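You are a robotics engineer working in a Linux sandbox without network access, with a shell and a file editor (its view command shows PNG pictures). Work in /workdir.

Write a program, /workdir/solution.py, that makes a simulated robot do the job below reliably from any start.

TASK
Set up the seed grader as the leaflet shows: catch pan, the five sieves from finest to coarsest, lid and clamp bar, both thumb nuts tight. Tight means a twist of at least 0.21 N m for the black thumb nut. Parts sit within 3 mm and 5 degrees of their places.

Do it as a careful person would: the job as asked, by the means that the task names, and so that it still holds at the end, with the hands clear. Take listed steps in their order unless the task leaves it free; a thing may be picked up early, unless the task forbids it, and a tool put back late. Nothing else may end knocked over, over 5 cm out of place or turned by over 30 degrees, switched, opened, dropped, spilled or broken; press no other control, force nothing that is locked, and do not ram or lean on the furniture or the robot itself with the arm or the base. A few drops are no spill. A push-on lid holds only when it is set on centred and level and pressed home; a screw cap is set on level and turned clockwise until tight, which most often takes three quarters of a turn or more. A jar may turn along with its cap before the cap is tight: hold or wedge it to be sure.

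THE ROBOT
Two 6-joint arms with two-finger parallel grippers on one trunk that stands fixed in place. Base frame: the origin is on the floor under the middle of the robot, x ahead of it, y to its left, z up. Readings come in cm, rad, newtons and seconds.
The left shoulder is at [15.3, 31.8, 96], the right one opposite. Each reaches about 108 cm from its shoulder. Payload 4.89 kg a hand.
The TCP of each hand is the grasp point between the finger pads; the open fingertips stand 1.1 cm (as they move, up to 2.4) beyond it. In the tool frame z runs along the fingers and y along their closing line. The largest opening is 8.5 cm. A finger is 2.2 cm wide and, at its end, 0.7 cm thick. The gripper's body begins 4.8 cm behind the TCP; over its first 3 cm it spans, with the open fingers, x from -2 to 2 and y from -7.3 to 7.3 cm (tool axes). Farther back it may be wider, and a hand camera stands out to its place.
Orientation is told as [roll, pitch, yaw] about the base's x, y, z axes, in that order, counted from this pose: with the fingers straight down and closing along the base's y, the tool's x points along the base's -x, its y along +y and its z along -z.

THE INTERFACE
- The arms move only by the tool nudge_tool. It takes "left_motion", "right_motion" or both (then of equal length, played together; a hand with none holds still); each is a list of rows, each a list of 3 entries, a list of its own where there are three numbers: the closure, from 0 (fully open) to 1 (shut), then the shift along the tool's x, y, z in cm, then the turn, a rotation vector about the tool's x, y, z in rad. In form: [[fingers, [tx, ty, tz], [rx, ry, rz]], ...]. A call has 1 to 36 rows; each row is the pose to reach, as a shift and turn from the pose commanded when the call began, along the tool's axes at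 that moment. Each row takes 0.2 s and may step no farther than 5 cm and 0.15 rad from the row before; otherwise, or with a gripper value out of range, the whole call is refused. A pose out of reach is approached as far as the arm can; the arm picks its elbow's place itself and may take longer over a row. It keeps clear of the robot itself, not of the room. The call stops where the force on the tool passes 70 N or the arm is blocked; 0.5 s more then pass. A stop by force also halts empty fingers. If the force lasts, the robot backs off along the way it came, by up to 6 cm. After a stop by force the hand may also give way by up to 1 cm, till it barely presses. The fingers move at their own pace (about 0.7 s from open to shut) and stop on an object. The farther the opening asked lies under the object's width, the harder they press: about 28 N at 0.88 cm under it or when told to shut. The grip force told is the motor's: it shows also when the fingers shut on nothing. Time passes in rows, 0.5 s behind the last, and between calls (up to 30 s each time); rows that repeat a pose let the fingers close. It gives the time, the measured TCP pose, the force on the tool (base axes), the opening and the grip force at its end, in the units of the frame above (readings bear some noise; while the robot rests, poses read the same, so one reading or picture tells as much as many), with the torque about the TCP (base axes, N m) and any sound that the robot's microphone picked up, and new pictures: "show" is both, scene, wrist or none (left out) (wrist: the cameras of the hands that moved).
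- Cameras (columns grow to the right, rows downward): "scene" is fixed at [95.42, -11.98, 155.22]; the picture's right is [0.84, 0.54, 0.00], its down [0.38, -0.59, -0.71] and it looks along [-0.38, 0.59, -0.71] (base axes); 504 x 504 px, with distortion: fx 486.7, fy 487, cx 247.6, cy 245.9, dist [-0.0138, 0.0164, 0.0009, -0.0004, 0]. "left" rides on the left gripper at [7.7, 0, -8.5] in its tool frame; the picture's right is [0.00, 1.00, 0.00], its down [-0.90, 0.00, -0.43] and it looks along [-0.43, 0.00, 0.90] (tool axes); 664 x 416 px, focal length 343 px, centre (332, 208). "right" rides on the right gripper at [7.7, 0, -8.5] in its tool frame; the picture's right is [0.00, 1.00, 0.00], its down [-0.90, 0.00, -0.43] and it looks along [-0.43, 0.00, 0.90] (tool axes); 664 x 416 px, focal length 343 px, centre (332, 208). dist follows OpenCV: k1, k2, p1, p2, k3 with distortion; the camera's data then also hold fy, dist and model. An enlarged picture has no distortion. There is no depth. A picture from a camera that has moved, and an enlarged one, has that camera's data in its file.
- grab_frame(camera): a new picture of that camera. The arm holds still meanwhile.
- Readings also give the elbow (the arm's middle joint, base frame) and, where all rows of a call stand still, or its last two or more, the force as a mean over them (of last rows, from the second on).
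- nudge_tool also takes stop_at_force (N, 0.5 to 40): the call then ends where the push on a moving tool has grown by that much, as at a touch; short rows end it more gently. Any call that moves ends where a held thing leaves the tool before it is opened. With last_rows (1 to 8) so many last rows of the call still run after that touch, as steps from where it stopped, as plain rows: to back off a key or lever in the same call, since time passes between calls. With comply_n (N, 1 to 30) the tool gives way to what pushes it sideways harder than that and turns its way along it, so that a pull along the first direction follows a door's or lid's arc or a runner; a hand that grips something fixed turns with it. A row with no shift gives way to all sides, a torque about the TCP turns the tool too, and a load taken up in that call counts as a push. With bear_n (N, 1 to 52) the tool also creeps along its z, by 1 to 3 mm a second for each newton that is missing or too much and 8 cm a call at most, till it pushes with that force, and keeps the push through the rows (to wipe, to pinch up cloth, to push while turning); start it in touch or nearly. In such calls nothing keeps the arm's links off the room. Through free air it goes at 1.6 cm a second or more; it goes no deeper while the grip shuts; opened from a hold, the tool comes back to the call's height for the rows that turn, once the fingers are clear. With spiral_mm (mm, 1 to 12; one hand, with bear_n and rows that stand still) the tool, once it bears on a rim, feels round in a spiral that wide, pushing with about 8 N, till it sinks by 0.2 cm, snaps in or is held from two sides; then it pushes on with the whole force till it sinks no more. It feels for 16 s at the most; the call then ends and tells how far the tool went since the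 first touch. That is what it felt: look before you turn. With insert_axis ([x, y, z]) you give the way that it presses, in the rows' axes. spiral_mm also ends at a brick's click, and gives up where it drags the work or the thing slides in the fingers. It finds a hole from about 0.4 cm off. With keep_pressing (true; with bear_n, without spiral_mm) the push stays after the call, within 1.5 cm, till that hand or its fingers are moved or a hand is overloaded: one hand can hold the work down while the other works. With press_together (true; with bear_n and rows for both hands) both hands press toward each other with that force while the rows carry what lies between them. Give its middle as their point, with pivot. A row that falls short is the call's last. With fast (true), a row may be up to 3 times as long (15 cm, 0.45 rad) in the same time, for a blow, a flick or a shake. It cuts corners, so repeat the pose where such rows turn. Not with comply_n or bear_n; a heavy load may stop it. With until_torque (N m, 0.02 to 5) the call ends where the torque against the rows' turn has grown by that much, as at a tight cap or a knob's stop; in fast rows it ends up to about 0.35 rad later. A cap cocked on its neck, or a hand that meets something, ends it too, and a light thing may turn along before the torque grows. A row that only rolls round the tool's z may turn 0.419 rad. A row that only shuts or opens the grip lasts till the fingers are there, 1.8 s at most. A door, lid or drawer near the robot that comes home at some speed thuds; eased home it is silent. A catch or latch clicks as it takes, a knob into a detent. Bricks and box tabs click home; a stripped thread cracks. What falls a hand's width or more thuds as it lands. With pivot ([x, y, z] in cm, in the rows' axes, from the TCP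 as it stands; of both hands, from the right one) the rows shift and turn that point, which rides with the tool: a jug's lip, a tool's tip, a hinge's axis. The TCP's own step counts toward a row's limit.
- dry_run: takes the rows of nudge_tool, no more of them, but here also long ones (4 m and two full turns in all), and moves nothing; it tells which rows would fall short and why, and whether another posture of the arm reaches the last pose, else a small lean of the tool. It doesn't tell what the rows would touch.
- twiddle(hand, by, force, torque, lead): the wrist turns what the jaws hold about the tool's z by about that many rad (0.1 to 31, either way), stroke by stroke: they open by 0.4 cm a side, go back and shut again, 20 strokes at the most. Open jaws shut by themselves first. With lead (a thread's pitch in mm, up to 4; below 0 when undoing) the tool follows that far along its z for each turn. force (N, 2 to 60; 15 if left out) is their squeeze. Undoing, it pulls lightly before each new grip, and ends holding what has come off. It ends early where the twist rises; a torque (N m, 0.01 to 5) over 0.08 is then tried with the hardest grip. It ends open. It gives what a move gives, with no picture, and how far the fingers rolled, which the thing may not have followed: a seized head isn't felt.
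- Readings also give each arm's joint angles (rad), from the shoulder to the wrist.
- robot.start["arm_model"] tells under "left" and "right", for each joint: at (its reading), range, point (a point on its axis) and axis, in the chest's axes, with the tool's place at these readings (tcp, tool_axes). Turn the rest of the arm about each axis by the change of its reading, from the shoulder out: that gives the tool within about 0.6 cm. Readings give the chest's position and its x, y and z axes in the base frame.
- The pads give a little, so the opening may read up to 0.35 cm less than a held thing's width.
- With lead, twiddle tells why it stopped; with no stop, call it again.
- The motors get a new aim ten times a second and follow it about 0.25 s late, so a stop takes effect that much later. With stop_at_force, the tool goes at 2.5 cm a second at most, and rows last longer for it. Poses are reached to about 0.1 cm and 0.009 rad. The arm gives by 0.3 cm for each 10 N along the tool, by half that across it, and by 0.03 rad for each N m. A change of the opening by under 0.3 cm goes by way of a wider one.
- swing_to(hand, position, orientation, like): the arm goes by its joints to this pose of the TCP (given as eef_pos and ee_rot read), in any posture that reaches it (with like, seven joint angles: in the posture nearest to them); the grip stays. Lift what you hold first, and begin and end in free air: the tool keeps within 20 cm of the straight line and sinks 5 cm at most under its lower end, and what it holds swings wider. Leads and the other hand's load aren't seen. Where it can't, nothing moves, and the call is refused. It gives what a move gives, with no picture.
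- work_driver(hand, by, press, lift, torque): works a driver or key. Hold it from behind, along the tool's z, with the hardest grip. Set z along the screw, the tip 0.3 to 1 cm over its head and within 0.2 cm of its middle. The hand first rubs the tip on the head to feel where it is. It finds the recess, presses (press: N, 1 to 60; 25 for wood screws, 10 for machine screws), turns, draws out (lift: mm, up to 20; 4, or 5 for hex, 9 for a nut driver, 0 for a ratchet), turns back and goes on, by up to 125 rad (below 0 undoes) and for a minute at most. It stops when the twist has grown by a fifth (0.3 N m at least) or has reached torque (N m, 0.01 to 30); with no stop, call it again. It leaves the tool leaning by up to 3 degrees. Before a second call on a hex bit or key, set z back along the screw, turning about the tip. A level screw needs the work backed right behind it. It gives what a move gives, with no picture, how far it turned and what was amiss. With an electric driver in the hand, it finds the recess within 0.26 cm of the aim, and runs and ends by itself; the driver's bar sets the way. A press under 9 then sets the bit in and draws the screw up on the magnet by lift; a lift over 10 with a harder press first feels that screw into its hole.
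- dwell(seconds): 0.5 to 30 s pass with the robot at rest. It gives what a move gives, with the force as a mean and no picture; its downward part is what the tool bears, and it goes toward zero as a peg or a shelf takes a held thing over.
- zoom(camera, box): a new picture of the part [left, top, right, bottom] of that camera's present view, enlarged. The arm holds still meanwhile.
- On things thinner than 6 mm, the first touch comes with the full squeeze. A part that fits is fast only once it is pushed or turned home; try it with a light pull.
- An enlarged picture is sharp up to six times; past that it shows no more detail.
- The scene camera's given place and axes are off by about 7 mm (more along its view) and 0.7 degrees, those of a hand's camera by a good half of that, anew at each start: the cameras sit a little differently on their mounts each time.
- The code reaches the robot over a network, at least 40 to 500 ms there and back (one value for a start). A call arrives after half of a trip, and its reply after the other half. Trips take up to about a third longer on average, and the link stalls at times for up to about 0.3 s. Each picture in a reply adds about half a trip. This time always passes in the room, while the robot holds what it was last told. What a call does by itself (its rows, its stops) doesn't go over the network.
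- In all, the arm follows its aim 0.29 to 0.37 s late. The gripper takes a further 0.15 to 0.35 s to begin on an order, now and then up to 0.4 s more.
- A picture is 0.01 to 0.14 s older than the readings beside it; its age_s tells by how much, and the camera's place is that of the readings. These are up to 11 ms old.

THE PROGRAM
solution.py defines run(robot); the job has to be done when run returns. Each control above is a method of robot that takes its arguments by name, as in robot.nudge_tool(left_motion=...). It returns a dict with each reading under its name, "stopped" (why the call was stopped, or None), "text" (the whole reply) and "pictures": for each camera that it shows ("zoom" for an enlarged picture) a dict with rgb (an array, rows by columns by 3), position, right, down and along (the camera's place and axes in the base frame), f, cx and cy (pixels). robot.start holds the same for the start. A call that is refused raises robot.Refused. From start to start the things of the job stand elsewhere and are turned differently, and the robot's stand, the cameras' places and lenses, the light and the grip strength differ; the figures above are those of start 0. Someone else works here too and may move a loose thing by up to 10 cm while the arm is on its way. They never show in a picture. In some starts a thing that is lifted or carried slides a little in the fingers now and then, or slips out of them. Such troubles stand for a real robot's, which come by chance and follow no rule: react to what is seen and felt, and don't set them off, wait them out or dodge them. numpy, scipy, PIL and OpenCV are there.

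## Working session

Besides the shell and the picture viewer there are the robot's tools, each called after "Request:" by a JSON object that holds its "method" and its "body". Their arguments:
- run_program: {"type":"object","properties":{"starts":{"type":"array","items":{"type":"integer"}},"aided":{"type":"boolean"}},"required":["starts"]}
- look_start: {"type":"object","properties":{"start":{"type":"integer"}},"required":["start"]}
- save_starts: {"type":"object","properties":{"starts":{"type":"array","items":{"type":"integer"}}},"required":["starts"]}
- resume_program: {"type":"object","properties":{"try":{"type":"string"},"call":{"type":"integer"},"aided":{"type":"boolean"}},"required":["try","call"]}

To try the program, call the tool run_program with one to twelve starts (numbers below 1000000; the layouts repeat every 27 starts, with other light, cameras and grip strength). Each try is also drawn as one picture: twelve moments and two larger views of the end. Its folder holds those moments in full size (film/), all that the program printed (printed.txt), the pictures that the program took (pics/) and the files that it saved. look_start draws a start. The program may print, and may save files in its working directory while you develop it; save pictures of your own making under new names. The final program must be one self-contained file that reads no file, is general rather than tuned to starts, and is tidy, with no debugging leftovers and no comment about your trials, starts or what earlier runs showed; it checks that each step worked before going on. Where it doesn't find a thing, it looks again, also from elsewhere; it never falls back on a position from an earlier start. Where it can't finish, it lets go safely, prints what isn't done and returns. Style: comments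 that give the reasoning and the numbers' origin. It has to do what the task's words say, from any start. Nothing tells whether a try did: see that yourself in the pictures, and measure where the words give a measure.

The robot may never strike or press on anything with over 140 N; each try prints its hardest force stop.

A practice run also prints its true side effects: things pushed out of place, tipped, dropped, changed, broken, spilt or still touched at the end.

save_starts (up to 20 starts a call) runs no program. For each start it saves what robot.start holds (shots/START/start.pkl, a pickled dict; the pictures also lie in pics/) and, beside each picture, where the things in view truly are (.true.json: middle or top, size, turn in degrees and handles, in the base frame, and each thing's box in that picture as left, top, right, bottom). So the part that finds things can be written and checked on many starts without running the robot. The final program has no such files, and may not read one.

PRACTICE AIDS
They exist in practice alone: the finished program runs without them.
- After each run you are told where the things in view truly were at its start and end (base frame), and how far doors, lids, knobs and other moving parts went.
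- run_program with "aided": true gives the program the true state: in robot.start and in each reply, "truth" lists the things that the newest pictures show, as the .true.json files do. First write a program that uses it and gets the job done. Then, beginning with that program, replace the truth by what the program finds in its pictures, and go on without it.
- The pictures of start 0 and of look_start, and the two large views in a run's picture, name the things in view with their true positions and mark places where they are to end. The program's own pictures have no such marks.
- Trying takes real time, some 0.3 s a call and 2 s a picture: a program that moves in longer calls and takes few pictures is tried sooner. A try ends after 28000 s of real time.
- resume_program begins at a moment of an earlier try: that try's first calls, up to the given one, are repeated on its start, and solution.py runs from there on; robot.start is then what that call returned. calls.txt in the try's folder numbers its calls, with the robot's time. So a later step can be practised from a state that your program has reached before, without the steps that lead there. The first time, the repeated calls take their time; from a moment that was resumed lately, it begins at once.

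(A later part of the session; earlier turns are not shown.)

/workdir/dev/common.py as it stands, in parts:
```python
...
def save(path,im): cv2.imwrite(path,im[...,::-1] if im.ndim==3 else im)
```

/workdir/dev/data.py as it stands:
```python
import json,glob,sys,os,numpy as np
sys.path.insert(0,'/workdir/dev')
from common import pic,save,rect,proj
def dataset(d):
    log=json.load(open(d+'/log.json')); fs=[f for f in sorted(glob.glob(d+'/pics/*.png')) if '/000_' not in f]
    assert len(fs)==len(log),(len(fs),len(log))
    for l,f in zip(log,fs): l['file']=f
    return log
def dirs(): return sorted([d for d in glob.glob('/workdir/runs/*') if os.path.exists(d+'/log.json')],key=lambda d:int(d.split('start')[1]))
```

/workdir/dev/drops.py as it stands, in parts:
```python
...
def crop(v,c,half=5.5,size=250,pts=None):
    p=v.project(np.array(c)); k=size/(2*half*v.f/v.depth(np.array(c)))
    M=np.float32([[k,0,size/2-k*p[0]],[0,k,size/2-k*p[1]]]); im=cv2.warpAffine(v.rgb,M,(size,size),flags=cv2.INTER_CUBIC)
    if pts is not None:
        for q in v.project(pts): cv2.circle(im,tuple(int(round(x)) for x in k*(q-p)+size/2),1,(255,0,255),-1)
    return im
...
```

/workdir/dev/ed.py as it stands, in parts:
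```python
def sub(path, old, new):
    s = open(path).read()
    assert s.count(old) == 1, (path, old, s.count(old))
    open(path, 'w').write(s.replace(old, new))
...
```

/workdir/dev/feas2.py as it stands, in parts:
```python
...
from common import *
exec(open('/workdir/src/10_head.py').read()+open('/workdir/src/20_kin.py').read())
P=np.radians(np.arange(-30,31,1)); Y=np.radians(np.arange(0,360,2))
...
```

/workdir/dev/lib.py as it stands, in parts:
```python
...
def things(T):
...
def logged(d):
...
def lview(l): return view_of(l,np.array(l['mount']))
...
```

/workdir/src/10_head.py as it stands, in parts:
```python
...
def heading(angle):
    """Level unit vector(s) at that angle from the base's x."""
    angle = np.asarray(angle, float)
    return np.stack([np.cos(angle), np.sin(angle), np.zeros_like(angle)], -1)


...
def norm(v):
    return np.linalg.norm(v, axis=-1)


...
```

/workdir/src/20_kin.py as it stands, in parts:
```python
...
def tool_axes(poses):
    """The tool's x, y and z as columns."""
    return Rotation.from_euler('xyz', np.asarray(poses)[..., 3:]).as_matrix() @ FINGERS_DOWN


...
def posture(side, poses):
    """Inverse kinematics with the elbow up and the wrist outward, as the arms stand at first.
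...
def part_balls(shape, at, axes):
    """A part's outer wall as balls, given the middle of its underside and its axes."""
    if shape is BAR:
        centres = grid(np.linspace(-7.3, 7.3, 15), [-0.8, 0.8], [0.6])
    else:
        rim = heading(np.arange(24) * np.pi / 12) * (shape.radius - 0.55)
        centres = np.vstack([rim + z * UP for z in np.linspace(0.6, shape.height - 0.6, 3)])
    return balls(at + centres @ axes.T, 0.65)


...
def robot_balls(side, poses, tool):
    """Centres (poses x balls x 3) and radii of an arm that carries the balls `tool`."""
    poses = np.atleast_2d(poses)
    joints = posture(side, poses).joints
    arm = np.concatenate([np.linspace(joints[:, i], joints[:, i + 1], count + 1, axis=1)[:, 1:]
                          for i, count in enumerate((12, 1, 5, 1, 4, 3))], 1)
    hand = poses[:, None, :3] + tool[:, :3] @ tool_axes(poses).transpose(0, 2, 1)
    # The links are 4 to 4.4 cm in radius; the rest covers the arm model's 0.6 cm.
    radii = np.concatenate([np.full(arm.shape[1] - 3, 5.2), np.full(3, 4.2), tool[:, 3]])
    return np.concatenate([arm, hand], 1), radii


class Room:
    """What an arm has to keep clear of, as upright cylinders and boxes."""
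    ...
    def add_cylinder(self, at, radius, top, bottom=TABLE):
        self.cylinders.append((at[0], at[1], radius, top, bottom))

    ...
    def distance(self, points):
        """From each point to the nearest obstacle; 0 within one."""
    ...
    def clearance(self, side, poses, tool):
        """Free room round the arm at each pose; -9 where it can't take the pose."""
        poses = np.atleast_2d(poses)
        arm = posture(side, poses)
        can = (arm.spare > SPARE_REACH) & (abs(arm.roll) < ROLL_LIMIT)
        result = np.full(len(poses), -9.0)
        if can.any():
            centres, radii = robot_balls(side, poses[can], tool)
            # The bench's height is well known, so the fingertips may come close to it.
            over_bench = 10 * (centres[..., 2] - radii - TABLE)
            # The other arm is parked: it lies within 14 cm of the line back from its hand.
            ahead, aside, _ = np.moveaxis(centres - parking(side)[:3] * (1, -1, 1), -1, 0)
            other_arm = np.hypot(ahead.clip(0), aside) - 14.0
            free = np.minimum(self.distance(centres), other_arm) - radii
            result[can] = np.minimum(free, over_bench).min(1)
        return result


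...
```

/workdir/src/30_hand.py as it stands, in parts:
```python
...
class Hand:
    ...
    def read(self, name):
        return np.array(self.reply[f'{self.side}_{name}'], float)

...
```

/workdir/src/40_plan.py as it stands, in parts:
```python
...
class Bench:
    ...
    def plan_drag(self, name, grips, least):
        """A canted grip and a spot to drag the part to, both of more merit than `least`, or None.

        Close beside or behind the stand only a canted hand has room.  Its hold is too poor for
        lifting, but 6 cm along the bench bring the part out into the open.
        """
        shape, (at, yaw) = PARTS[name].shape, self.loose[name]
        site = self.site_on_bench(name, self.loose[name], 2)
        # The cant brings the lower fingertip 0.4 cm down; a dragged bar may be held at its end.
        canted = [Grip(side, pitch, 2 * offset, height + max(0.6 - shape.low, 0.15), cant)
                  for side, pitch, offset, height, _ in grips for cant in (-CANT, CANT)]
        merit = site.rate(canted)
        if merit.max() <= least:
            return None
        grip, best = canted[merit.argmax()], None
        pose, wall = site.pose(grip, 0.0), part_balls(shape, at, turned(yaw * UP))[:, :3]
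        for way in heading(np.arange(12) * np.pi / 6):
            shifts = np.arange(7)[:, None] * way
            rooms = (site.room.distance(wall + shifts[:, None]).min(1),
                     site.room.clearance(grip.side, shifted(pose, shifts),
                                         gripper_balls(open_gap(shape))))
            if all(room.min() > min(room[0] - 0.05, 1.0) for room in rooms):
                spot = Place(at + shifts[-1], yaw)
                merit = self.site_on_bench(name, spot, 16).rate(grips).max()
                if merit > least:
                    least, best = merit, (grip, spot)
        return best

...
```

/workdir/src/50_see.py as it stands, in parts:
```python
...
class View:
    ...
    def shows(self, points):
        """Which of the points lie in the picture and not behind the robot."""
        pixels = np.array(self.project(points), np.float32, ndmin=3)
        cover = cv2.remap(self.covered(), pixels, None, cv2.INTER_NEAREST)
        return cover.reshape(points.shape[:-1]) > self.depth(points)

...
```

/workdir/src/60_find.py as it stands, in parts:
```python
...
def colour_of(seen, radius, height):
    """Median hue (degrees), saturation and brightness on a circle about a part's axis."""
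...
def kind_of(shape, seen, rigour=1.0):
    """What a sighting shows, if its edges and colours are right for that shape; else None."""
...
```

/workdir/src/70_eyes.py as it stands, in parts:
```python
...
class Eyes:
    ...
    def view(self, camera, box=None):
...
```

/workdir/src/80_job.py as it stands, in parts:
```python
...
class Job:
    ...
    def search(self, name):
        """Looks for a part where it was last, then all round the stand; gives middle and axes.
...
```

View /workdir/runs/031_start22/pics/084_zoom.png

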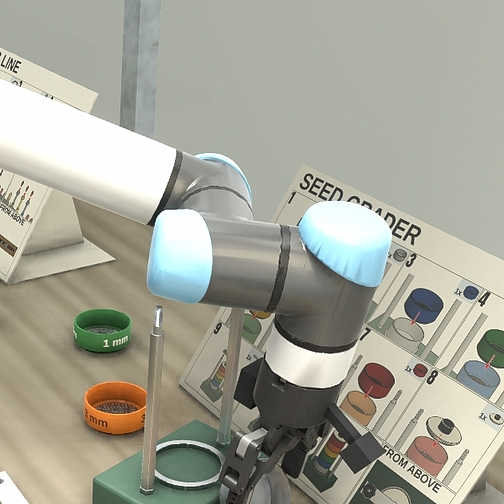

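```bash
cd /workdir && cat > /tmp/a.py <<'E'
exec(open('dev/lib.py').read())
import re
res={k:[] for k in range(6)}
for d in sorted(glob.glob('runs/0[123]*')):
    if not os.path.exists(d+'/dbg.txt'): continue
    st=None
    for line in open(d+'/dbg.txt'):
        m=re.search(r'STOCK \d+ stand \[\s*(\S+)\s+(\S+)\s+74\.?\s*\]\s+(\S+)',line)
        if m: st=[float(x) for x in m.groups()]
        m=re.match(r'(\d+)\s+([lr]) t \S+ \d+ \[([^\]]*)\]',line)
        if m and st:
            p=np.array(m.group(3).split(),float)
            if len(p)!=6: continue
            side={'l':'left','r':'right'}[m.group(2)]
            J=posture(side,p).joints[0]
            R=Room()
            for w in (1,-1): R.add_cylinder(np.array([*st[:2],0])+w*6.2*heading(np.radians(st[2])),0.4,99.2)
            for k in range(6):
                dd=R.distance(np.linspace(J[k],J[k+1],40))
                res[k].append((round(float(dd.min()),2),round(dd.argmin()/39,2),d[5:],m.group(1),'LEANT' if 'leant' in line else ''))
for k in res:
    seen=set(); out=[]
    for r in sorted(res[k]):
        if r[2] not in seen: seen.add(r[2]); out.append(r)
    print(k,[(a,float(b),c,d,e) for a,b,c,d,e in out[:9]])
E
python3 /tmp/a.py; cat dev/mock.py
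```

```text
0 [(5.99, 0.87, '025_start12', '266', ''), (6.04, 0.92, '029_start0', '47', 'LEANT'), (6.56, 0.85, '021_start2', '185', ''), (6.62, 0.85, '025_start2', '107', ''), (6.63, 1.0, '030_start22', '263', ''), (6.65, 1.0, '030_start12', '142', ''), (6.72, 0.85, '028_start2', '115', ''), (6.73, 1.0, '029_start22', '184', ''), (6.8, 1.0, '021_start12', '92', '')]
1 [(6.45, 0.0, '029_start0', '46', 'LEANT'), (6.52, 0.64, '030_start22', '263', ''), (6.64, 0.0, '025_start12', '94', ''), (6.65, 0.0, '030_start12', '142', ''), (6.67, 0.46, '029_start22', '184', ''), (6.71, 1.0, '020_start0', '44', ''), (6.73, 1.0, '025_start2', '321', ''), (6.77, 1.0, '027_start25', '159', ''), (6.8, 0.0, '021_start12', '92', '')]
2 [(5.9, 0.33, '029_start0', '47', 'LEANT'), (6.46, 0.31, '029_start12', '105', ''), (6.52, 0.05, '030_start22', '263', ''), (6.54, 0.21, '025_start12', '94', ''), (6.57, 0.21, '030_start12', '142', ''), (6.67, 0.08, '029_start22', '184', ''), (6.69, 0.9, '027_start25', '58', ''), (6.7, 0.21, '021_start12', '92', ''), (6.71, 0.0, '020_start0', '44', '')]
3 [(6.11, 1.0, '025_start12', '266', ''), (6.56, 0.0, '029_start0', '37', ''), (6.67, 1.0, '030_start22', '62', 'LEANT'), (6.72, 1.0, '021_start2', '100', ''), (6.72, 1.0, '028_start2', '48', ''), (6.77, 1.0, '025_start2', '47', ''), (6.85, 0.0, '027_start25', '58', ''), (6.85, 0.0, '028_start4', '84', ''), (6.94, 0.0, '020_start0', '34', '')]
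4 [(5.91, 0.41, '029_start0', '37', ''), (6.04, 0.44, '027_start25', '58', ''), (6.05, 0.44, '028_start4', '84', ''), (6.11, 0.0, '025_start12', '266', ''), (6.14, 0.44, '028_start17', '73', ''), (6.24, 0.41, '020_start0', '34', ''), (6.56, 0.44, '030_start12', '242', ''), (6.56, 0.51, '029_start15', '39', ''), (6.67, 0.0, '030_start22', '62', 'LEANT')]
5 [(4.3, 0.85, '028_start16', '84', ''), (4.54, 0.59, '021_start16', '89', ''), (4.63, 0.51, '029_start0', '37', ''), (4.78, 1.0, '028_start18', '89', ''), (4.83, 0.54, '028_start20', '103', ''), (4.85, 0.54, '020_start0', '34', ''), (4.86, 0.59, '021_start2', '33', ''), (4.93, 0.51, '027_start25', '59', ''), (4.94, 0.54, '028_start4', '84', '')]
from lib import *
import sys,io,contextlib
from common import load
class Rf(Exception): pass
class R: Refused=Rf
def play(s,poses,**k):
    J=s.J; poses=np.array(poses); why=None
    st=np.diff(np.vstack([s.aim,poses]),axis=0)
    A=tool_axes(np.vstack([s.aim,poses])); rot=norm(Rotation.from_matrix(A[:-1].transpose(0,2,1)@A[1:]).as_rotvec()).max()
    assert norm(st[:,:3]).max()<5 and rot<0.15,(norm(st[:,:3]).max(),rot)
    a=posture(s.side,poses)
    if a.spare.min()<0.15 or abs(a.roll).max()>3.02: J.out.append('REACH(%.2f,%.2f)'%(a.spare.min(),abs(a.roll).max()))
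    dt=0.7+(np.maximum(0.2,norm(st[:,:3])/2.5).sum() if 'stop_at_force' in k else 0.2*len(poses)); J.t+=dt
    if s.load: J.top=max(J.top,poses[:,2].max()-s.grip().height); J.tl+=dt
    if 'until_torque' in k:
        n=J.steps_left()[0][1]
        if J.bench.fitted[n]<NUT_HOME+0.02: poses=poses[:2]; why='torque'
    s.aim=poses[-1].copy(); return why
Hand.play=play
Hand.pose=property(lambda s:s.aim.copy() if hasattr(s,'aim') else np.concatenate([s.read('eef_pos'),s.read('ee_rot')]))
Hand.gap=property(lambda s:3.2 if s.opening==0 else s.opening+1)
Hand.ease=lambda s:None
Hand.twist=lambda s:0.4
def fh(j,h,home,depth): h.creep(home,4,0.12); return True
Job.feel_home=fh
Eyes.view=lambda *a,**k:None
Eyes.notice=lambda e,v:list(e.bench.loose)
def tih(e,h,n,p): h.note_load(n,p.at,turned(h.aim[5]*UP)); return True
Eyes.take_in_hand=tih
Eyes.load_has_slid=lambda e,h:False
Eyes.shows_seated=lambda e,v,n:True
_pd=Bench.plan_drag
def pd(b,n,g,l):
    r=_pd(b,n,g,l); print('DRAG',n,b.loose[n],r); return r
Bench.plan_drag=pd
for s in map(int,sys.argv[1:]):
    r=R(); r.start=load(s); J=Job(r); t=time.time(); J.t=J.tl=0; J.out=[]
    b=true_bench(s); b.widen_area(); J.bench=J.eyes.bench=b
    for k,h in J.hands.items(): h.J=J; h.glide(parking(k))
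    J.sides=[k for k in SIDES if viewpoints(b.room(),k,b.stand.at+19*UP,21,ROD_TOP+6,3)]
    try:
        while J.steps_left():
            st,n=J.steps_left()[0]
            if st==J.fit_part and n not in b.loose: b.fitted[n]=PARTS[n].level; J.out.append('-'); continue
            J.top=0; J.tl=0; st(n)
            if J.top: J.out.append('%s%.0f/%.0fs'%(n[:3],J.top-PARTS[n].level,J.tl))
        J.park()
    except Trouble as e: print('FAIL',n,repr(e)[:300])
    print(s,'cpu %.0f t %.0f'%(time.time()-t,J.t),*J.out,flush=True)
```

```bash
cd /workdir && python3 - <<'E'
from PIL import Image
import glob
ims=[Image.open(f'shots/{s}/pics/000_scene.png').resize((252,252)) for s in range(27)]
W=Image.new('RGB',(252*7,252*4))
for i,im in enumerate(ims): W.paste(im,(252*(i%7),252*(i//7)))
W.save('/tmp/all.png')
E
```

```text
(no output)
```

View /tmp/all.png

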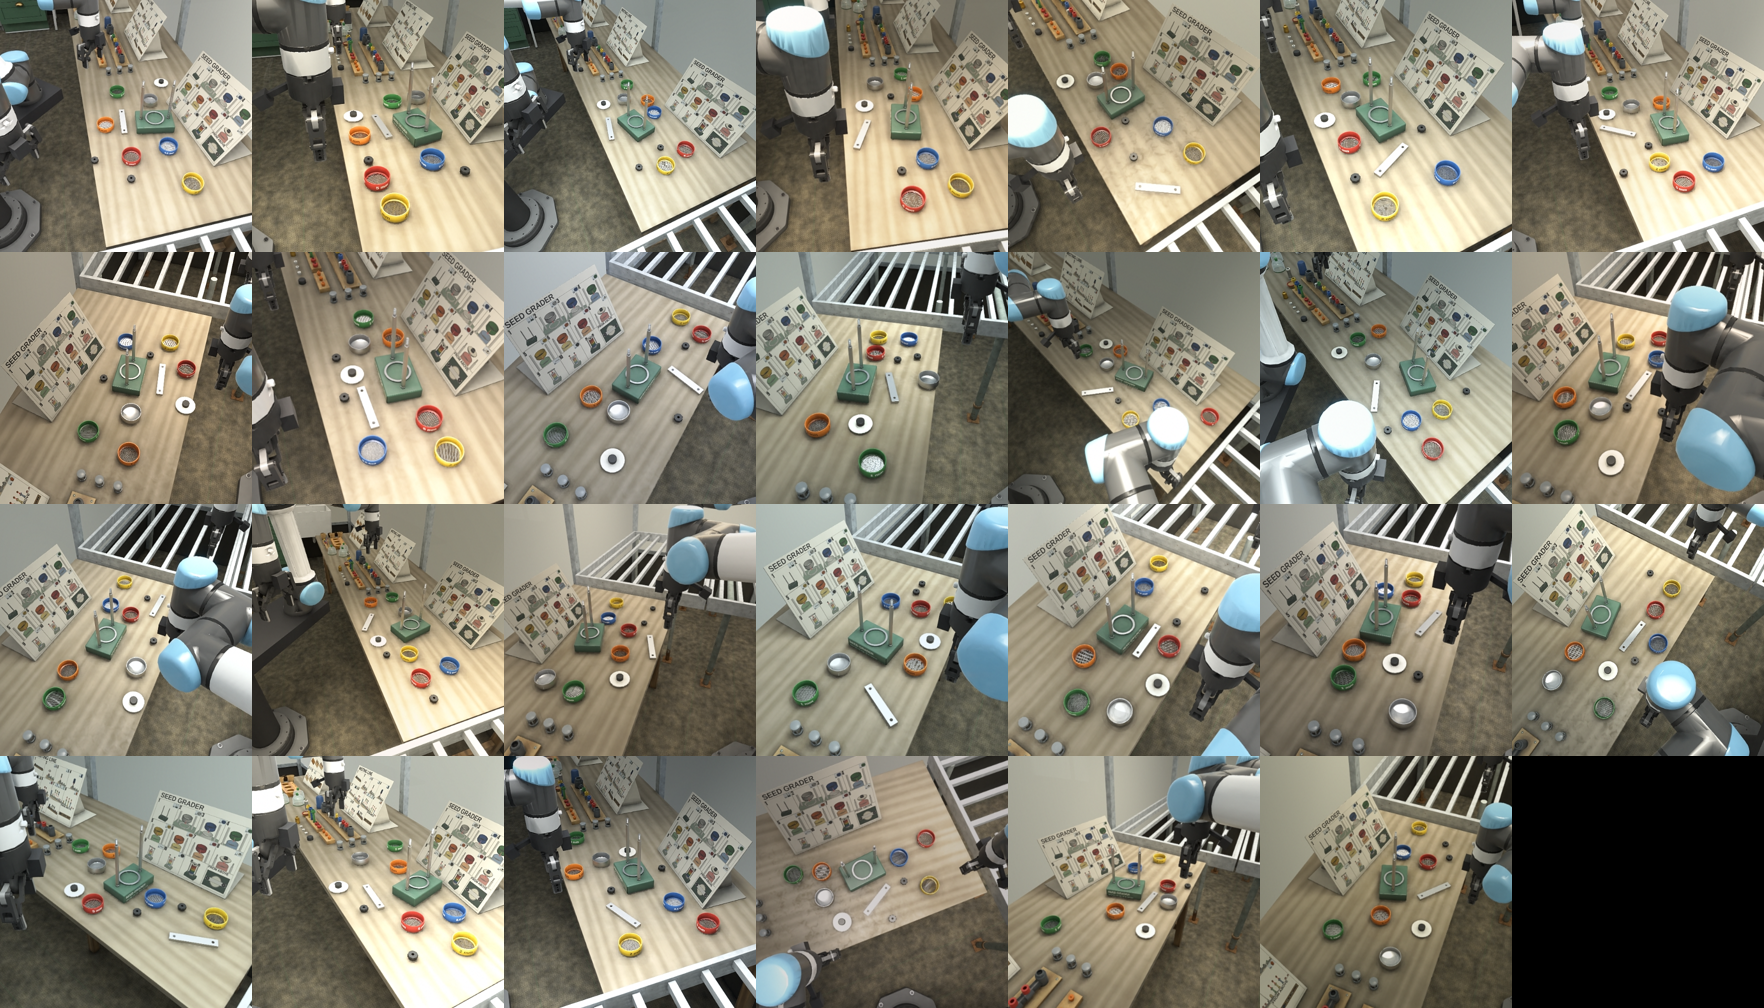

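```bash
cd /workdir && cat dev/ed.py && (python3 dev/mock.py $(seq 0 26) > /tmp/mock_old.txt 2>&1 &) ; sleep 5; cp -r src dev/src_v5; cat > /tmp/e.py <<'E'
exec(open('dev/ed.py').read())
E
nproc; cat dev/drops.py
```

```text
def sub(path, old, new):
    s = open(path).read()
    assert s.count(old) == 1, (path, old, s.count(old))
    open(path, 'w').write(s.replace(old, new))
def subrange(path, start, end, new):
    s = open(path).read()
    assert s.count(start) == 1, (path, start, s.count(start))
    i = s.index(start); j = s.index(end, i) if end else len(s)
    open(path, 'w').write(s[:i] + new + s[j:])
2
exec(open('/workdir/dev/lib.py').read())
def cases():
    out=[]
    for d in sorted(glob.glob('/workdir/runs/029_*')):
        L=logged(d)
        for x in json.load(open(d+'/drops.json')):
            t=x['truth']
            if not t or t['centre'][2]<70: continue
            x['L']=[l for l in L if x['n'][0]<=l['n']<x['n'][1]]; x['d']=d; x['id']=d.split('start')[1]+':'+x['name'][:3]
            out.append(x)
    return out
def crop(v,c,half=5.5,size=250,pts=None):
    p=v.project(np.array(c)); k=size/(2*half*v.f/v.depth(np.array(c)))
    M=np.float32([[k,0,size/2-k*p[0]],[0,k,size/2-k*p[1]]]); im=cv2.warpAffine(v.rgb,M,(size,size),flags=cv2.INTER_CUBIC)
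    if pts is not None:
        for q in v.project(pts): cv2.circle(im,tuple(int(round(x)) for x in k*(q-p)+size/2),1,(255,0,255),-1)
    return im
if __name__=='__main__':
    C={x['id']:x for x in cases()}; rows=[]
    for i in sys.argv[1:]:
        x=C[i]; r=[crop(lview(l),x['truth']['centre'],shp(x['name']).radius*1.45,190) for l in x['L']]
        while len(r)<4: r.append(r[0]*0)
        cv2.putText(r[0],i,(2,14),0,0.5,(0,255,255),2); rows.append(np.hstack(r))
    if len(rows)%2: rows.append(rows[0]*0)
    save('/tmp/a.png',np.vstack([np.hstack(rows[i:i+2]) for i in range(0,len(rows),2)]))
```

```bash
cd /workdir && cat > /tmp/e.py <<'E'
exec(open('dev/ed.py').read())
K='src/20_kin.py'
sub(K,'''    """A part's outer wall as balls, given the middle of its underside and its axes."""''','''    """A part's wall and floor as balls, given the middle of its underside and its axes."""''')
sub(K,'''        centres = np.vstack([rim + z * UP for z in np.linspace(0.6, shape.height - 0.6, 3)])
''','''        wall = [rim + z * UP for z in np.linspace(0, shape.height - 1.2, 3)]
        centres = np.vstack([*wall, 0.62 * rim[::2], 0.24 * rim[::6]]) + 0.6 * UP
''')
sub(K,'''    arm = np.concatenate([np.linspace(joints[:, i], joints[:, i + 1], count + 1, axis=1)[:, 1:]
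                          for i, count in enumerate((12, 1, 5, 1, 4, 3))], 1)
    hand = poses[:, None, :3] + tool[:, :3] @ tool_axes(poses).transpose(0, 2, 1)
    # The links are 4 to 4.4 cm in radius; the rest covers the arm model's 0.6 cm.
    radii = np.concatenate([np.full(arm.shape[1] - 3, 5.2), np.full(3, 4.2), tool[:, 3]])
    return np.concatenate([arm, hand], 1), radii
''','''    # The forearm takes up 6.5 cm in radius and the wrist less; the arm model may be 0.6 cm off.
    counts, radii = (12, 1, 5, 1, 4, 3), (7.1, 6.0, 6.0, 6.0, 5.4, 4.2)
    arm = np.concatenate([np.linspace(joints[:, i], joints[:, i + 1], count + 1, axis=1)[:, 1:]
                          for i, count in enumerate(counts)], 1)
    hand = poses[:, None, :3] + tool[:, :3] @ tool_axes(poses).transpose(0, 2, 1)
    return np.concatenate([arm, hand], 1), np.append(np.repeat(radii, counts), tool[:, 3])
''')
sub(K,'''            # The bench's height is well known, so the fingertips may come close to it.
            over_bench = 10 * (centres[..., 2] - radii - TABLE)
''','''            # The bench's height is well known, so the fingertips may come close to it.  The thick
            # links also have to pass over the rack at its end, and over other people's things.
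            over_bench = 10 * (centres[..., 2] - radii - TABLE - 6.0 * (radii > 5))
''')
sub('src/40_plan.py','pose, wall = site.pose','pose, body = site.pose')
sub('src/40_plan.py','distance(wall + shifts','distance(body + shifts')
E
python3 /tmp/e.py; (python3 dev/mock.py $(seq 0 26) > /tmp/mock_new.txt 2>&1 &); grep -n "LOCATE.*nut" runs/030_start{3,8}/dbg.txt runs/030_start{1,5,12,22}/dbg.txt | grep -v "None None true None" | cut -c1-170 | head -40
```

```text
runs/030_start3/dbg.txt:369:365 LOCATE first nut [ 82.4  -23.55  74.  ] [ 72.04 -27.82  74.71] 6 true ([72.0, -27.9, 74.9], 180)
runs/030_start3/dbg.txt:391:388 LOCATE first nut [ 71.71 -28.17  74.  ] [ 71.93 -27.89  74.66] 0 true None
runs/030_start3/dbg.txt:414:412 LOCATE first nut [ 71.69 -28.17  74.  ] [ 71.86 -27.89  74.68] 4 true ([71.9, -27.9, 74.9], 180)
runs/030_start3/dbg.txt:431:430 LOCATE first nut [ 71.86 -27.89  74.  ] [ 71.9  -27.83  74.59] 4 true ([71.9, -27.9, 74.9], 180)
runs/030_start3/dbg.txt:453:453 LOCATE first nut [ 71.56 -27.92  74.  ] [ 72.1  -27.8   74.59] 5 true ([72.1, -27.9, 74.9], 180)
runs/030_start8/dbg.txt:382:382 LOCATE first nut [81.4   5.97 74.  ] [81.    7.49 74.71] 13 true ([80.8, 7.4, 74.9], 180)
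runs/030_start8/dbg.txt:398:402 LOCATE first nut [81.    7.49 74.  ] [81.01  7.53 74.68] 13 true ([80.8, 7.4, 74.9], 180)
runs/030_start8/dbg.txt:414:422 LOCATE first nut [81.01  7.53 74.  ] [80.96  7.49 74.73] 8 true ([80.8, 7.4, 74.9], 180)
runs/030_start8/dbg.txt:430:442 LOCATE first nut [80.96  7.49 74.  ] [70.49  5.8  76.  ] 1 true ([70.2, 5.7, 74.9], 0)
runs/030_start8/dbg.txt:449:462 LOCATE first nut [70.49  5.8  74.  ] [80.79  7.33 75.12] 178 true ([80.8, 7.4, 74.9], 180)
runs/030_start8/dbg.txt:467:483 LOCATE first nut [81.4   5.97 74.  ] [80.24  8.13 74.95] 1 true ([80.1, 8.1, 74.9], 0)
runs/030_start1/dbg.txt:515:524 LOCATE first nut [ 80.   -22.22  74.  ] [ 79.97 -22.2   74.9 ] 2 true ([80.1, -22.2, 74.9], 0)
runs/030_start5/dbg.txt:355:361 LOCATE first nut [ 87.35 -33.59  74.  ] [ 87.41 -33.53  75.04] 7 true ([87.3, -33.5, 74.9], 0)
runs/030_start5/dbg.txt:420:425 LOCATE second nut [ 80.61 -36.25  74.  ] [ 80.54 -36.29  75.12] 2 true ([80.5, -36.2, 74.9], 0)
runs/030_start12/dbg.txt:368:367 LOCATE first nut [53.63 62.3  74.  ] [53.68 62.25 74.85] 5 true ([53.7, 62.2, 74.9], 0)
runs/030_start12/dbg.txt:394:394 LOCATE first nut [53.58 62.29 74.  ] [53.58 62.37 74.97] 3 true ([53.7, 62.3, 74.9], 0)
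runs/030_start12/dbg.txt:433:432 LOCATE second nut [58.44 32.91 74.  ] None None true ([65.4, 65.4, 99.5], 0)
runs/030_start12/dbg.txt:441:439 LOCATE second nut [89.81 59.78 74.  ] None None true ([65.4, 65.4, 99.5], 0)
runs/030_start12/dbg.txt:449:446 LOCATE second nut [83.36 75.34 74.  ] None None true ([65.4, 65.4, 99.5], 0)
runs/030_start12/dbg.txt:456:452 LOCATE second nut [67.81 81.78 74.  ] None None true ([65.4, 65.4, 99.5], 0)
runs/030_start12/dbg.txt:463:458 LOCATE second nut [52.25 75.34 74.  ] None None true ([65.4, 65.4, 99.5], 0)
runs/030_start12/dbg.txt:470:464 LOCATE second nut [45.81 59.78 74.  ] None None true ([65.4, 65.4, 99.5], 0)
runs/030_start12/dbg.txt:477:470 LOCATE second nut [52.25 44.22 74.  ] None None true ([65.4, 65.4, 99.5], 0)
runs/030_start12/dbg.txt:484:476 LOCATE second nut [67.81 37.78 74.  ] None None true ([65.4, 65.4, 99.5], 0)
runs/030_start12/dbg.txt:491:482 LOCATE second nut [83.36 44.22 74.  ] None None true ([65.4, 65.4, 99.5], 0)
runs/030_start12/dbg.txt:498:489 LOCATE second nut [46.81 96.15 74.  ] None None true ([65.4, 65.4, 99.5], 0)
runs/030_start12/dbg.txt:505:495 LOCATE second nut [31.43 80.78 74.  ] None None true ([65.4, 65.4, 99.5], 0)
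runs/030_start12/dbg.txt:513:502 LOCATE second nut [25.81 59.78 74.  ] None None true ([65.4, 65.4, 99.5], 0)
runs/030_start12/dbg.txt:520:509 LOCATE second nut [67.81 17.78 74.  ] None None true ([65.4, 65.4, 99.5], 0)
runs/030_start12/dbg.txt:527:515 LOCATE second nut [88.81 23.41 74.  ] None None true ([65.4, 65.4, 99.5], 0)
runs/030_start12/dbg.txt:540:527 LOCATE second nut [58.44 32.91 74.  ] None None true ([65.4, 65.4, 99.5], 0)
runs/030_start12/dbg.txt:548:534 LOCATE second nut [89.81 59.78 74.  ] None None true ([65.4, 65.4, 99.5], 0)
runs/030_start12/dbg.txt:556:541 LOCATE second nut [83.36 75.34 74.  ] None None true ([65.4, 65.4, 99.5], 0)
runs/030_start12/dbg.txt:563:547 LOCATE second nut [67.81 81.78 74.  ] None None true ([65.4, 65.4, 99.5], 0)
runs/030_start12/dbg.txt:570:553 LOCATE second nut [52.25 75.34 74.  ] None None true ([65.4, 65.4, 99.5], 0)
runs/030_start12/dbg.txt:577:559 LOCATE second nut [45.81 59.78 74.  ] None None true ([65.4, 65.4, 99.5], 0)
runs/030_start12/dbg.txt:584:565 LOCATE second nut [52.25 44.22 74.  ] None None true ([65.4, 65.4, 99.5], 0)
runs/030_start12/dbg.txt:591:571 LOCATE second nut [67.81 37.78 74.  ] None None true ([65.4, 65.4, 99.5], 0)
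runs/030_start12/dbg.txt:598:577 LOCATE second nut [83.36 44.22 74.  ] None None true ([65.4, 65.4, 99.5], 0)
runs/030_start12/dbg.txt:605:584 LOCATE second nut [46.81 96.15 74.  ] None None true ([65.4, 65.4, 99.5], 0)
```

```bash
cd /workdir && cat > dev/nuts.py <<'E'
exec(open('/workdir/dev/drops.py').read().split("if __name__")[0])
def nut_views(pattern, want):
    for d in sorted(glob.glob('/workdir/runs/'+pattern)):
        for l in logged(d):
            if l['cam']=='scene' or not l['truth'] or not any(l['mount']): continue
            for t in l['truth']:
                if 'nut' in t['name'] and t['centre'][2]<75.3 and want(t['tilt']):
                    yield d,l,t
def sight(l,t):
    v=lview(l); ax=np.diag([1.,-1,-1]) if t['tilt']>90 else np.eye(3); c=np.array([*t['centre'][:2],74.95])
    if norm(v.eye-c)>50: return None
    return fit(v,NUT,c-0.95*ax[:,2],ax,np.eye(2,6)*.3)
if __name__=='__main__':
    ims=[]
    for d,l,t in [*nut_views('029*',lambda x:x>170),*nut_views('030*',lambda x:x>170)]:
        s=sight(l,t)
        if not s or not s.view.shows(s.at[None]).all(): continue
        hub,body=colour_of(s,0.65,0.1),colour_of(s,1.2,1.2); b2=colour_of(s,1.25,0.6)
        if len(ims)%3==0: print(d[-11:],l['n'],'%.2f'%s.support,hub,body,b2)
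        ims.append(crop(s.view,t['centre'],2.4,130))
    ims=ims[::3][:30]
    while len(ims)%10: ims.append(ims[0]*0)
    save('/tmp/a.png',np.vstack([np.hstack(ims[i:i+10]) for i in range(0,len(ims),10)]))
E
python3 dev/nuts.py
```

```text
029_start22 284 0.69 [57.91  0.31  0.95] [55.34  0.09  0.44] [58.23  0.08  0.42]
029_start22 293 0.75 [56.8   0.38  0.97] [50.1   0.12  0.36] [51.    0.11  0.37]
029_start22 309 0.73 [56.33  0.21  0.88] [50.87  0.11  0.4 ] [49.44  0.11  0.37]
029_start22 313 0.78 [48.93  0.53  0.91] [60.39  0.08  0.38] [61.31  0.07  0.35]
029_start22 315 0.67 [59.96  0.11  1.  ] [56.54  0.1   0.55] [57.12  0.08  0.55]
/030_start3 365 0.83 [59.54  0.03  1.  ] [31.04  0.21  0.63] [31.84  0.22  0.61]
/030_start3 374 0.44 [36.79  0.73  0.65] [32.74  0.31  0.17] [32.44  0.27  0.16]
/030_start3 409 0.82 [59.79  0.04  1.  ] [31.02  0.2   0.69] [31.44  0.22  0.67]
/030_start3 425 0.82 [59.74  0.08  1.  ] [31.82  0.2   0.65] [31.59  0.22  0.64]
/030_start3 432 0.78 [38.76  0.63  0.72] [34.55  0.25  0.28] [36.06  0.19  0.29]
/030_start3 448 0.80 [59.55  0.12  1.  ] [32.02  0.21  0.6 ] [31.48  0.23  0.59]
/030_start3 459 0.53 [38.49  0.71  0.83] [33.73  0.25  0.3 ] [32.39  0.18  0.32]
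/030_start8 379 0.82 [59.67  0.22  1.  ] [35.29  0.17  0.65] [28.65  0.16  0.61]
/030_start8 389 0.56 [40.29  0.69  0.67] [34.74  0.17  0.18] [33.34  0.11  0.18]
/030_start8 402 0.66 [36.33  0.05  0.96] [31.24  0.17  0.67] [30.28  0.18  0.64]
/030_start8 417 0.79 [59.07  0.43  1.  ] [30.48  0.16  0.48] [28.39  0.16  0.44]
/030_start8 424 0.84 [43.87  0.58  0.99] [30.35  0.17  0.37] [30.15  0.16  0.38]
/030_start8 439 0.80 [59.33  0.22  1.  ] [32.6   0.16  0.62] [28.43  0.16  0.58]
/030_start8 459 0.82 [48.37  0.53  1.  ] [30.52  0.15  0.44] [30.3   0.15  0.44]
```

View /tmp/a.png

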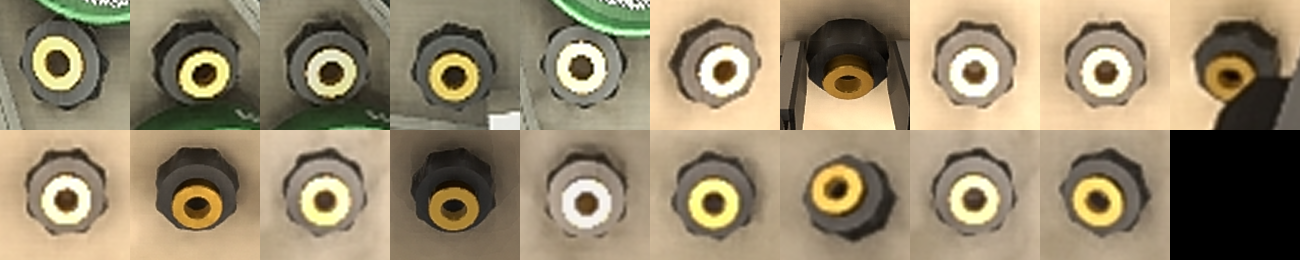

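```bash
cd /workdir && cat > /tmp/a.py <<'E'
exec(open('/workdir/dev/nuts.py').read().split("\nif __name__")[0])
R=[]
for i,(d,l,t) in enumerate(nut_views('02[78]*',lambda x:x<3)):
    if i%5: continue
    s=sight(l,t)
    if s and kind_of(NUT,s,0.75): R.append(colour_of(s,0.68,1.9)[2]/colour_of(s,1.15,1.9)[2])
print(len(R),np.percentile(R,[0,5,50,95,99,100]))
R=[]
for d,l,t in nut_views('030*',lambda x:x>170):
    s=sight(l,dict(t,tilt=0))
    if s and s.support>0.25: R.append(colour_of(s,0.68,1.9)[2]/colour_of(s,1.15,1.9)[2])
print(len(R),np.sort(R))
E
python3 /tmp/a.py; paste -d'\n' /tmp/mock_old.txt /tmp/mock_new.txt | cut -c1-190
```

```text
120 [0.74 0.98 1.   1.04 1.14 1.31]
43 [1.   1.01 1.03 1.16 1.26 1.35 1.41 1.42 1.46 1.46 1.49 1.49 1.5  1.52 1.53 1.57 1.58 1.58 1.65 1.67 1.69 1.74 1.81 1.96 2.03 2.21 2.29 2.31 2.4  2.4  2.46 2.49 2.54 2.54 2.65 2.73 2.79 2.82 2.87
 3.07 3.61 3.65 3.7 ]
0 cpu 5 t 843 cat23/21s blu16/40s gre15/23s yel13/22s ora2/21s red4/15s lid3/16s cla6/22s fir4/16s sec4/17s
0 cpu 7 t 868 cat13/31s blu20/46s gre13/21s yel7/28s ora6/20s red6/23s lid7/19s cla6/22s fir4/16s sec4/15s
1 cpu 6 t 1032 cat20/50s blu13/26s gre14/40s yel7/21s ora12/18s red14/21s lid8/20s cla6/19s fir4/15s sec4/16s
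1 cpu 7 t 1032 cat20/50s blu13/26s gre14/40s yel7/21s ora12/18s red14/21s lid8/20s cla6/19s fir4/15s sec4/16s
2 cpu 6 t 876 REACH(-4.14,0.70) cat15/18s blu14/42s gre13/23s yel9/44s ora8/19s red6/19s lid5/20s cla6/18s fir4/17s sec4/14s
2 cpu 6 t 876 REACH(-4.14,0.70) cat15/18s blu14/42s gre13/23s yel9/44s ora8/19s red6/19s lid5/20s cla6/18s fir4/17s sec4/14s
3 cpu 9 t 990 cat22/41s blu20/23s gre18/42s yel15/24s ora7/37s red5/19s lid5/16s cla6/18s fir4/15s sec4/16s
3 cpu 10 t 1007 cat22/41s blu20/23s gre18/42s yel15/24s ora7/37s red5/19s lid5/16s cla6/18s fir4/15s sec4/15s
4 cpu 8 t 990 cat20/46s blu18/20s gre17/40s yel15/23s ora7/44s red4/19s lid4/16s cla6/22s fir4/15s sec4/17s
4 cpu 10 t 953 cat11/18s blu20/22s gre17/40s yel15/23s ora7/42s red4/19s lid4/16s cla6/22s fir4/15s sec4/17s
5 cpu 9 t 886 cat23/27s blu21/24s gre19/43s yel9/21s ora9/22s red6/16s lid4/16s cla6/20s fir4/18s sec4/15s

6 cpu 7 t 969 cat25/18s blu14/24s gre17/41s yel15/24s ora6/35s red5/19s lid4/16s cla6/19s fir4/16s sec4/18s

DRAG second nut Place(at=array([97.4, -2.9, 74. ]), yaw=np.float64(-3.001966313430247)) (Grip(side='left', pitch=np.float64(-0.5235987755982988), offset=0.0, height=np.float64(3.157557871996

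7 cpu 11 t 1039 cat14/34s blu19/23s gre14/40s yel15/23s ora6/35s red6/15s lid4/16s cla6/19s fir4/14s sec4/18s
```

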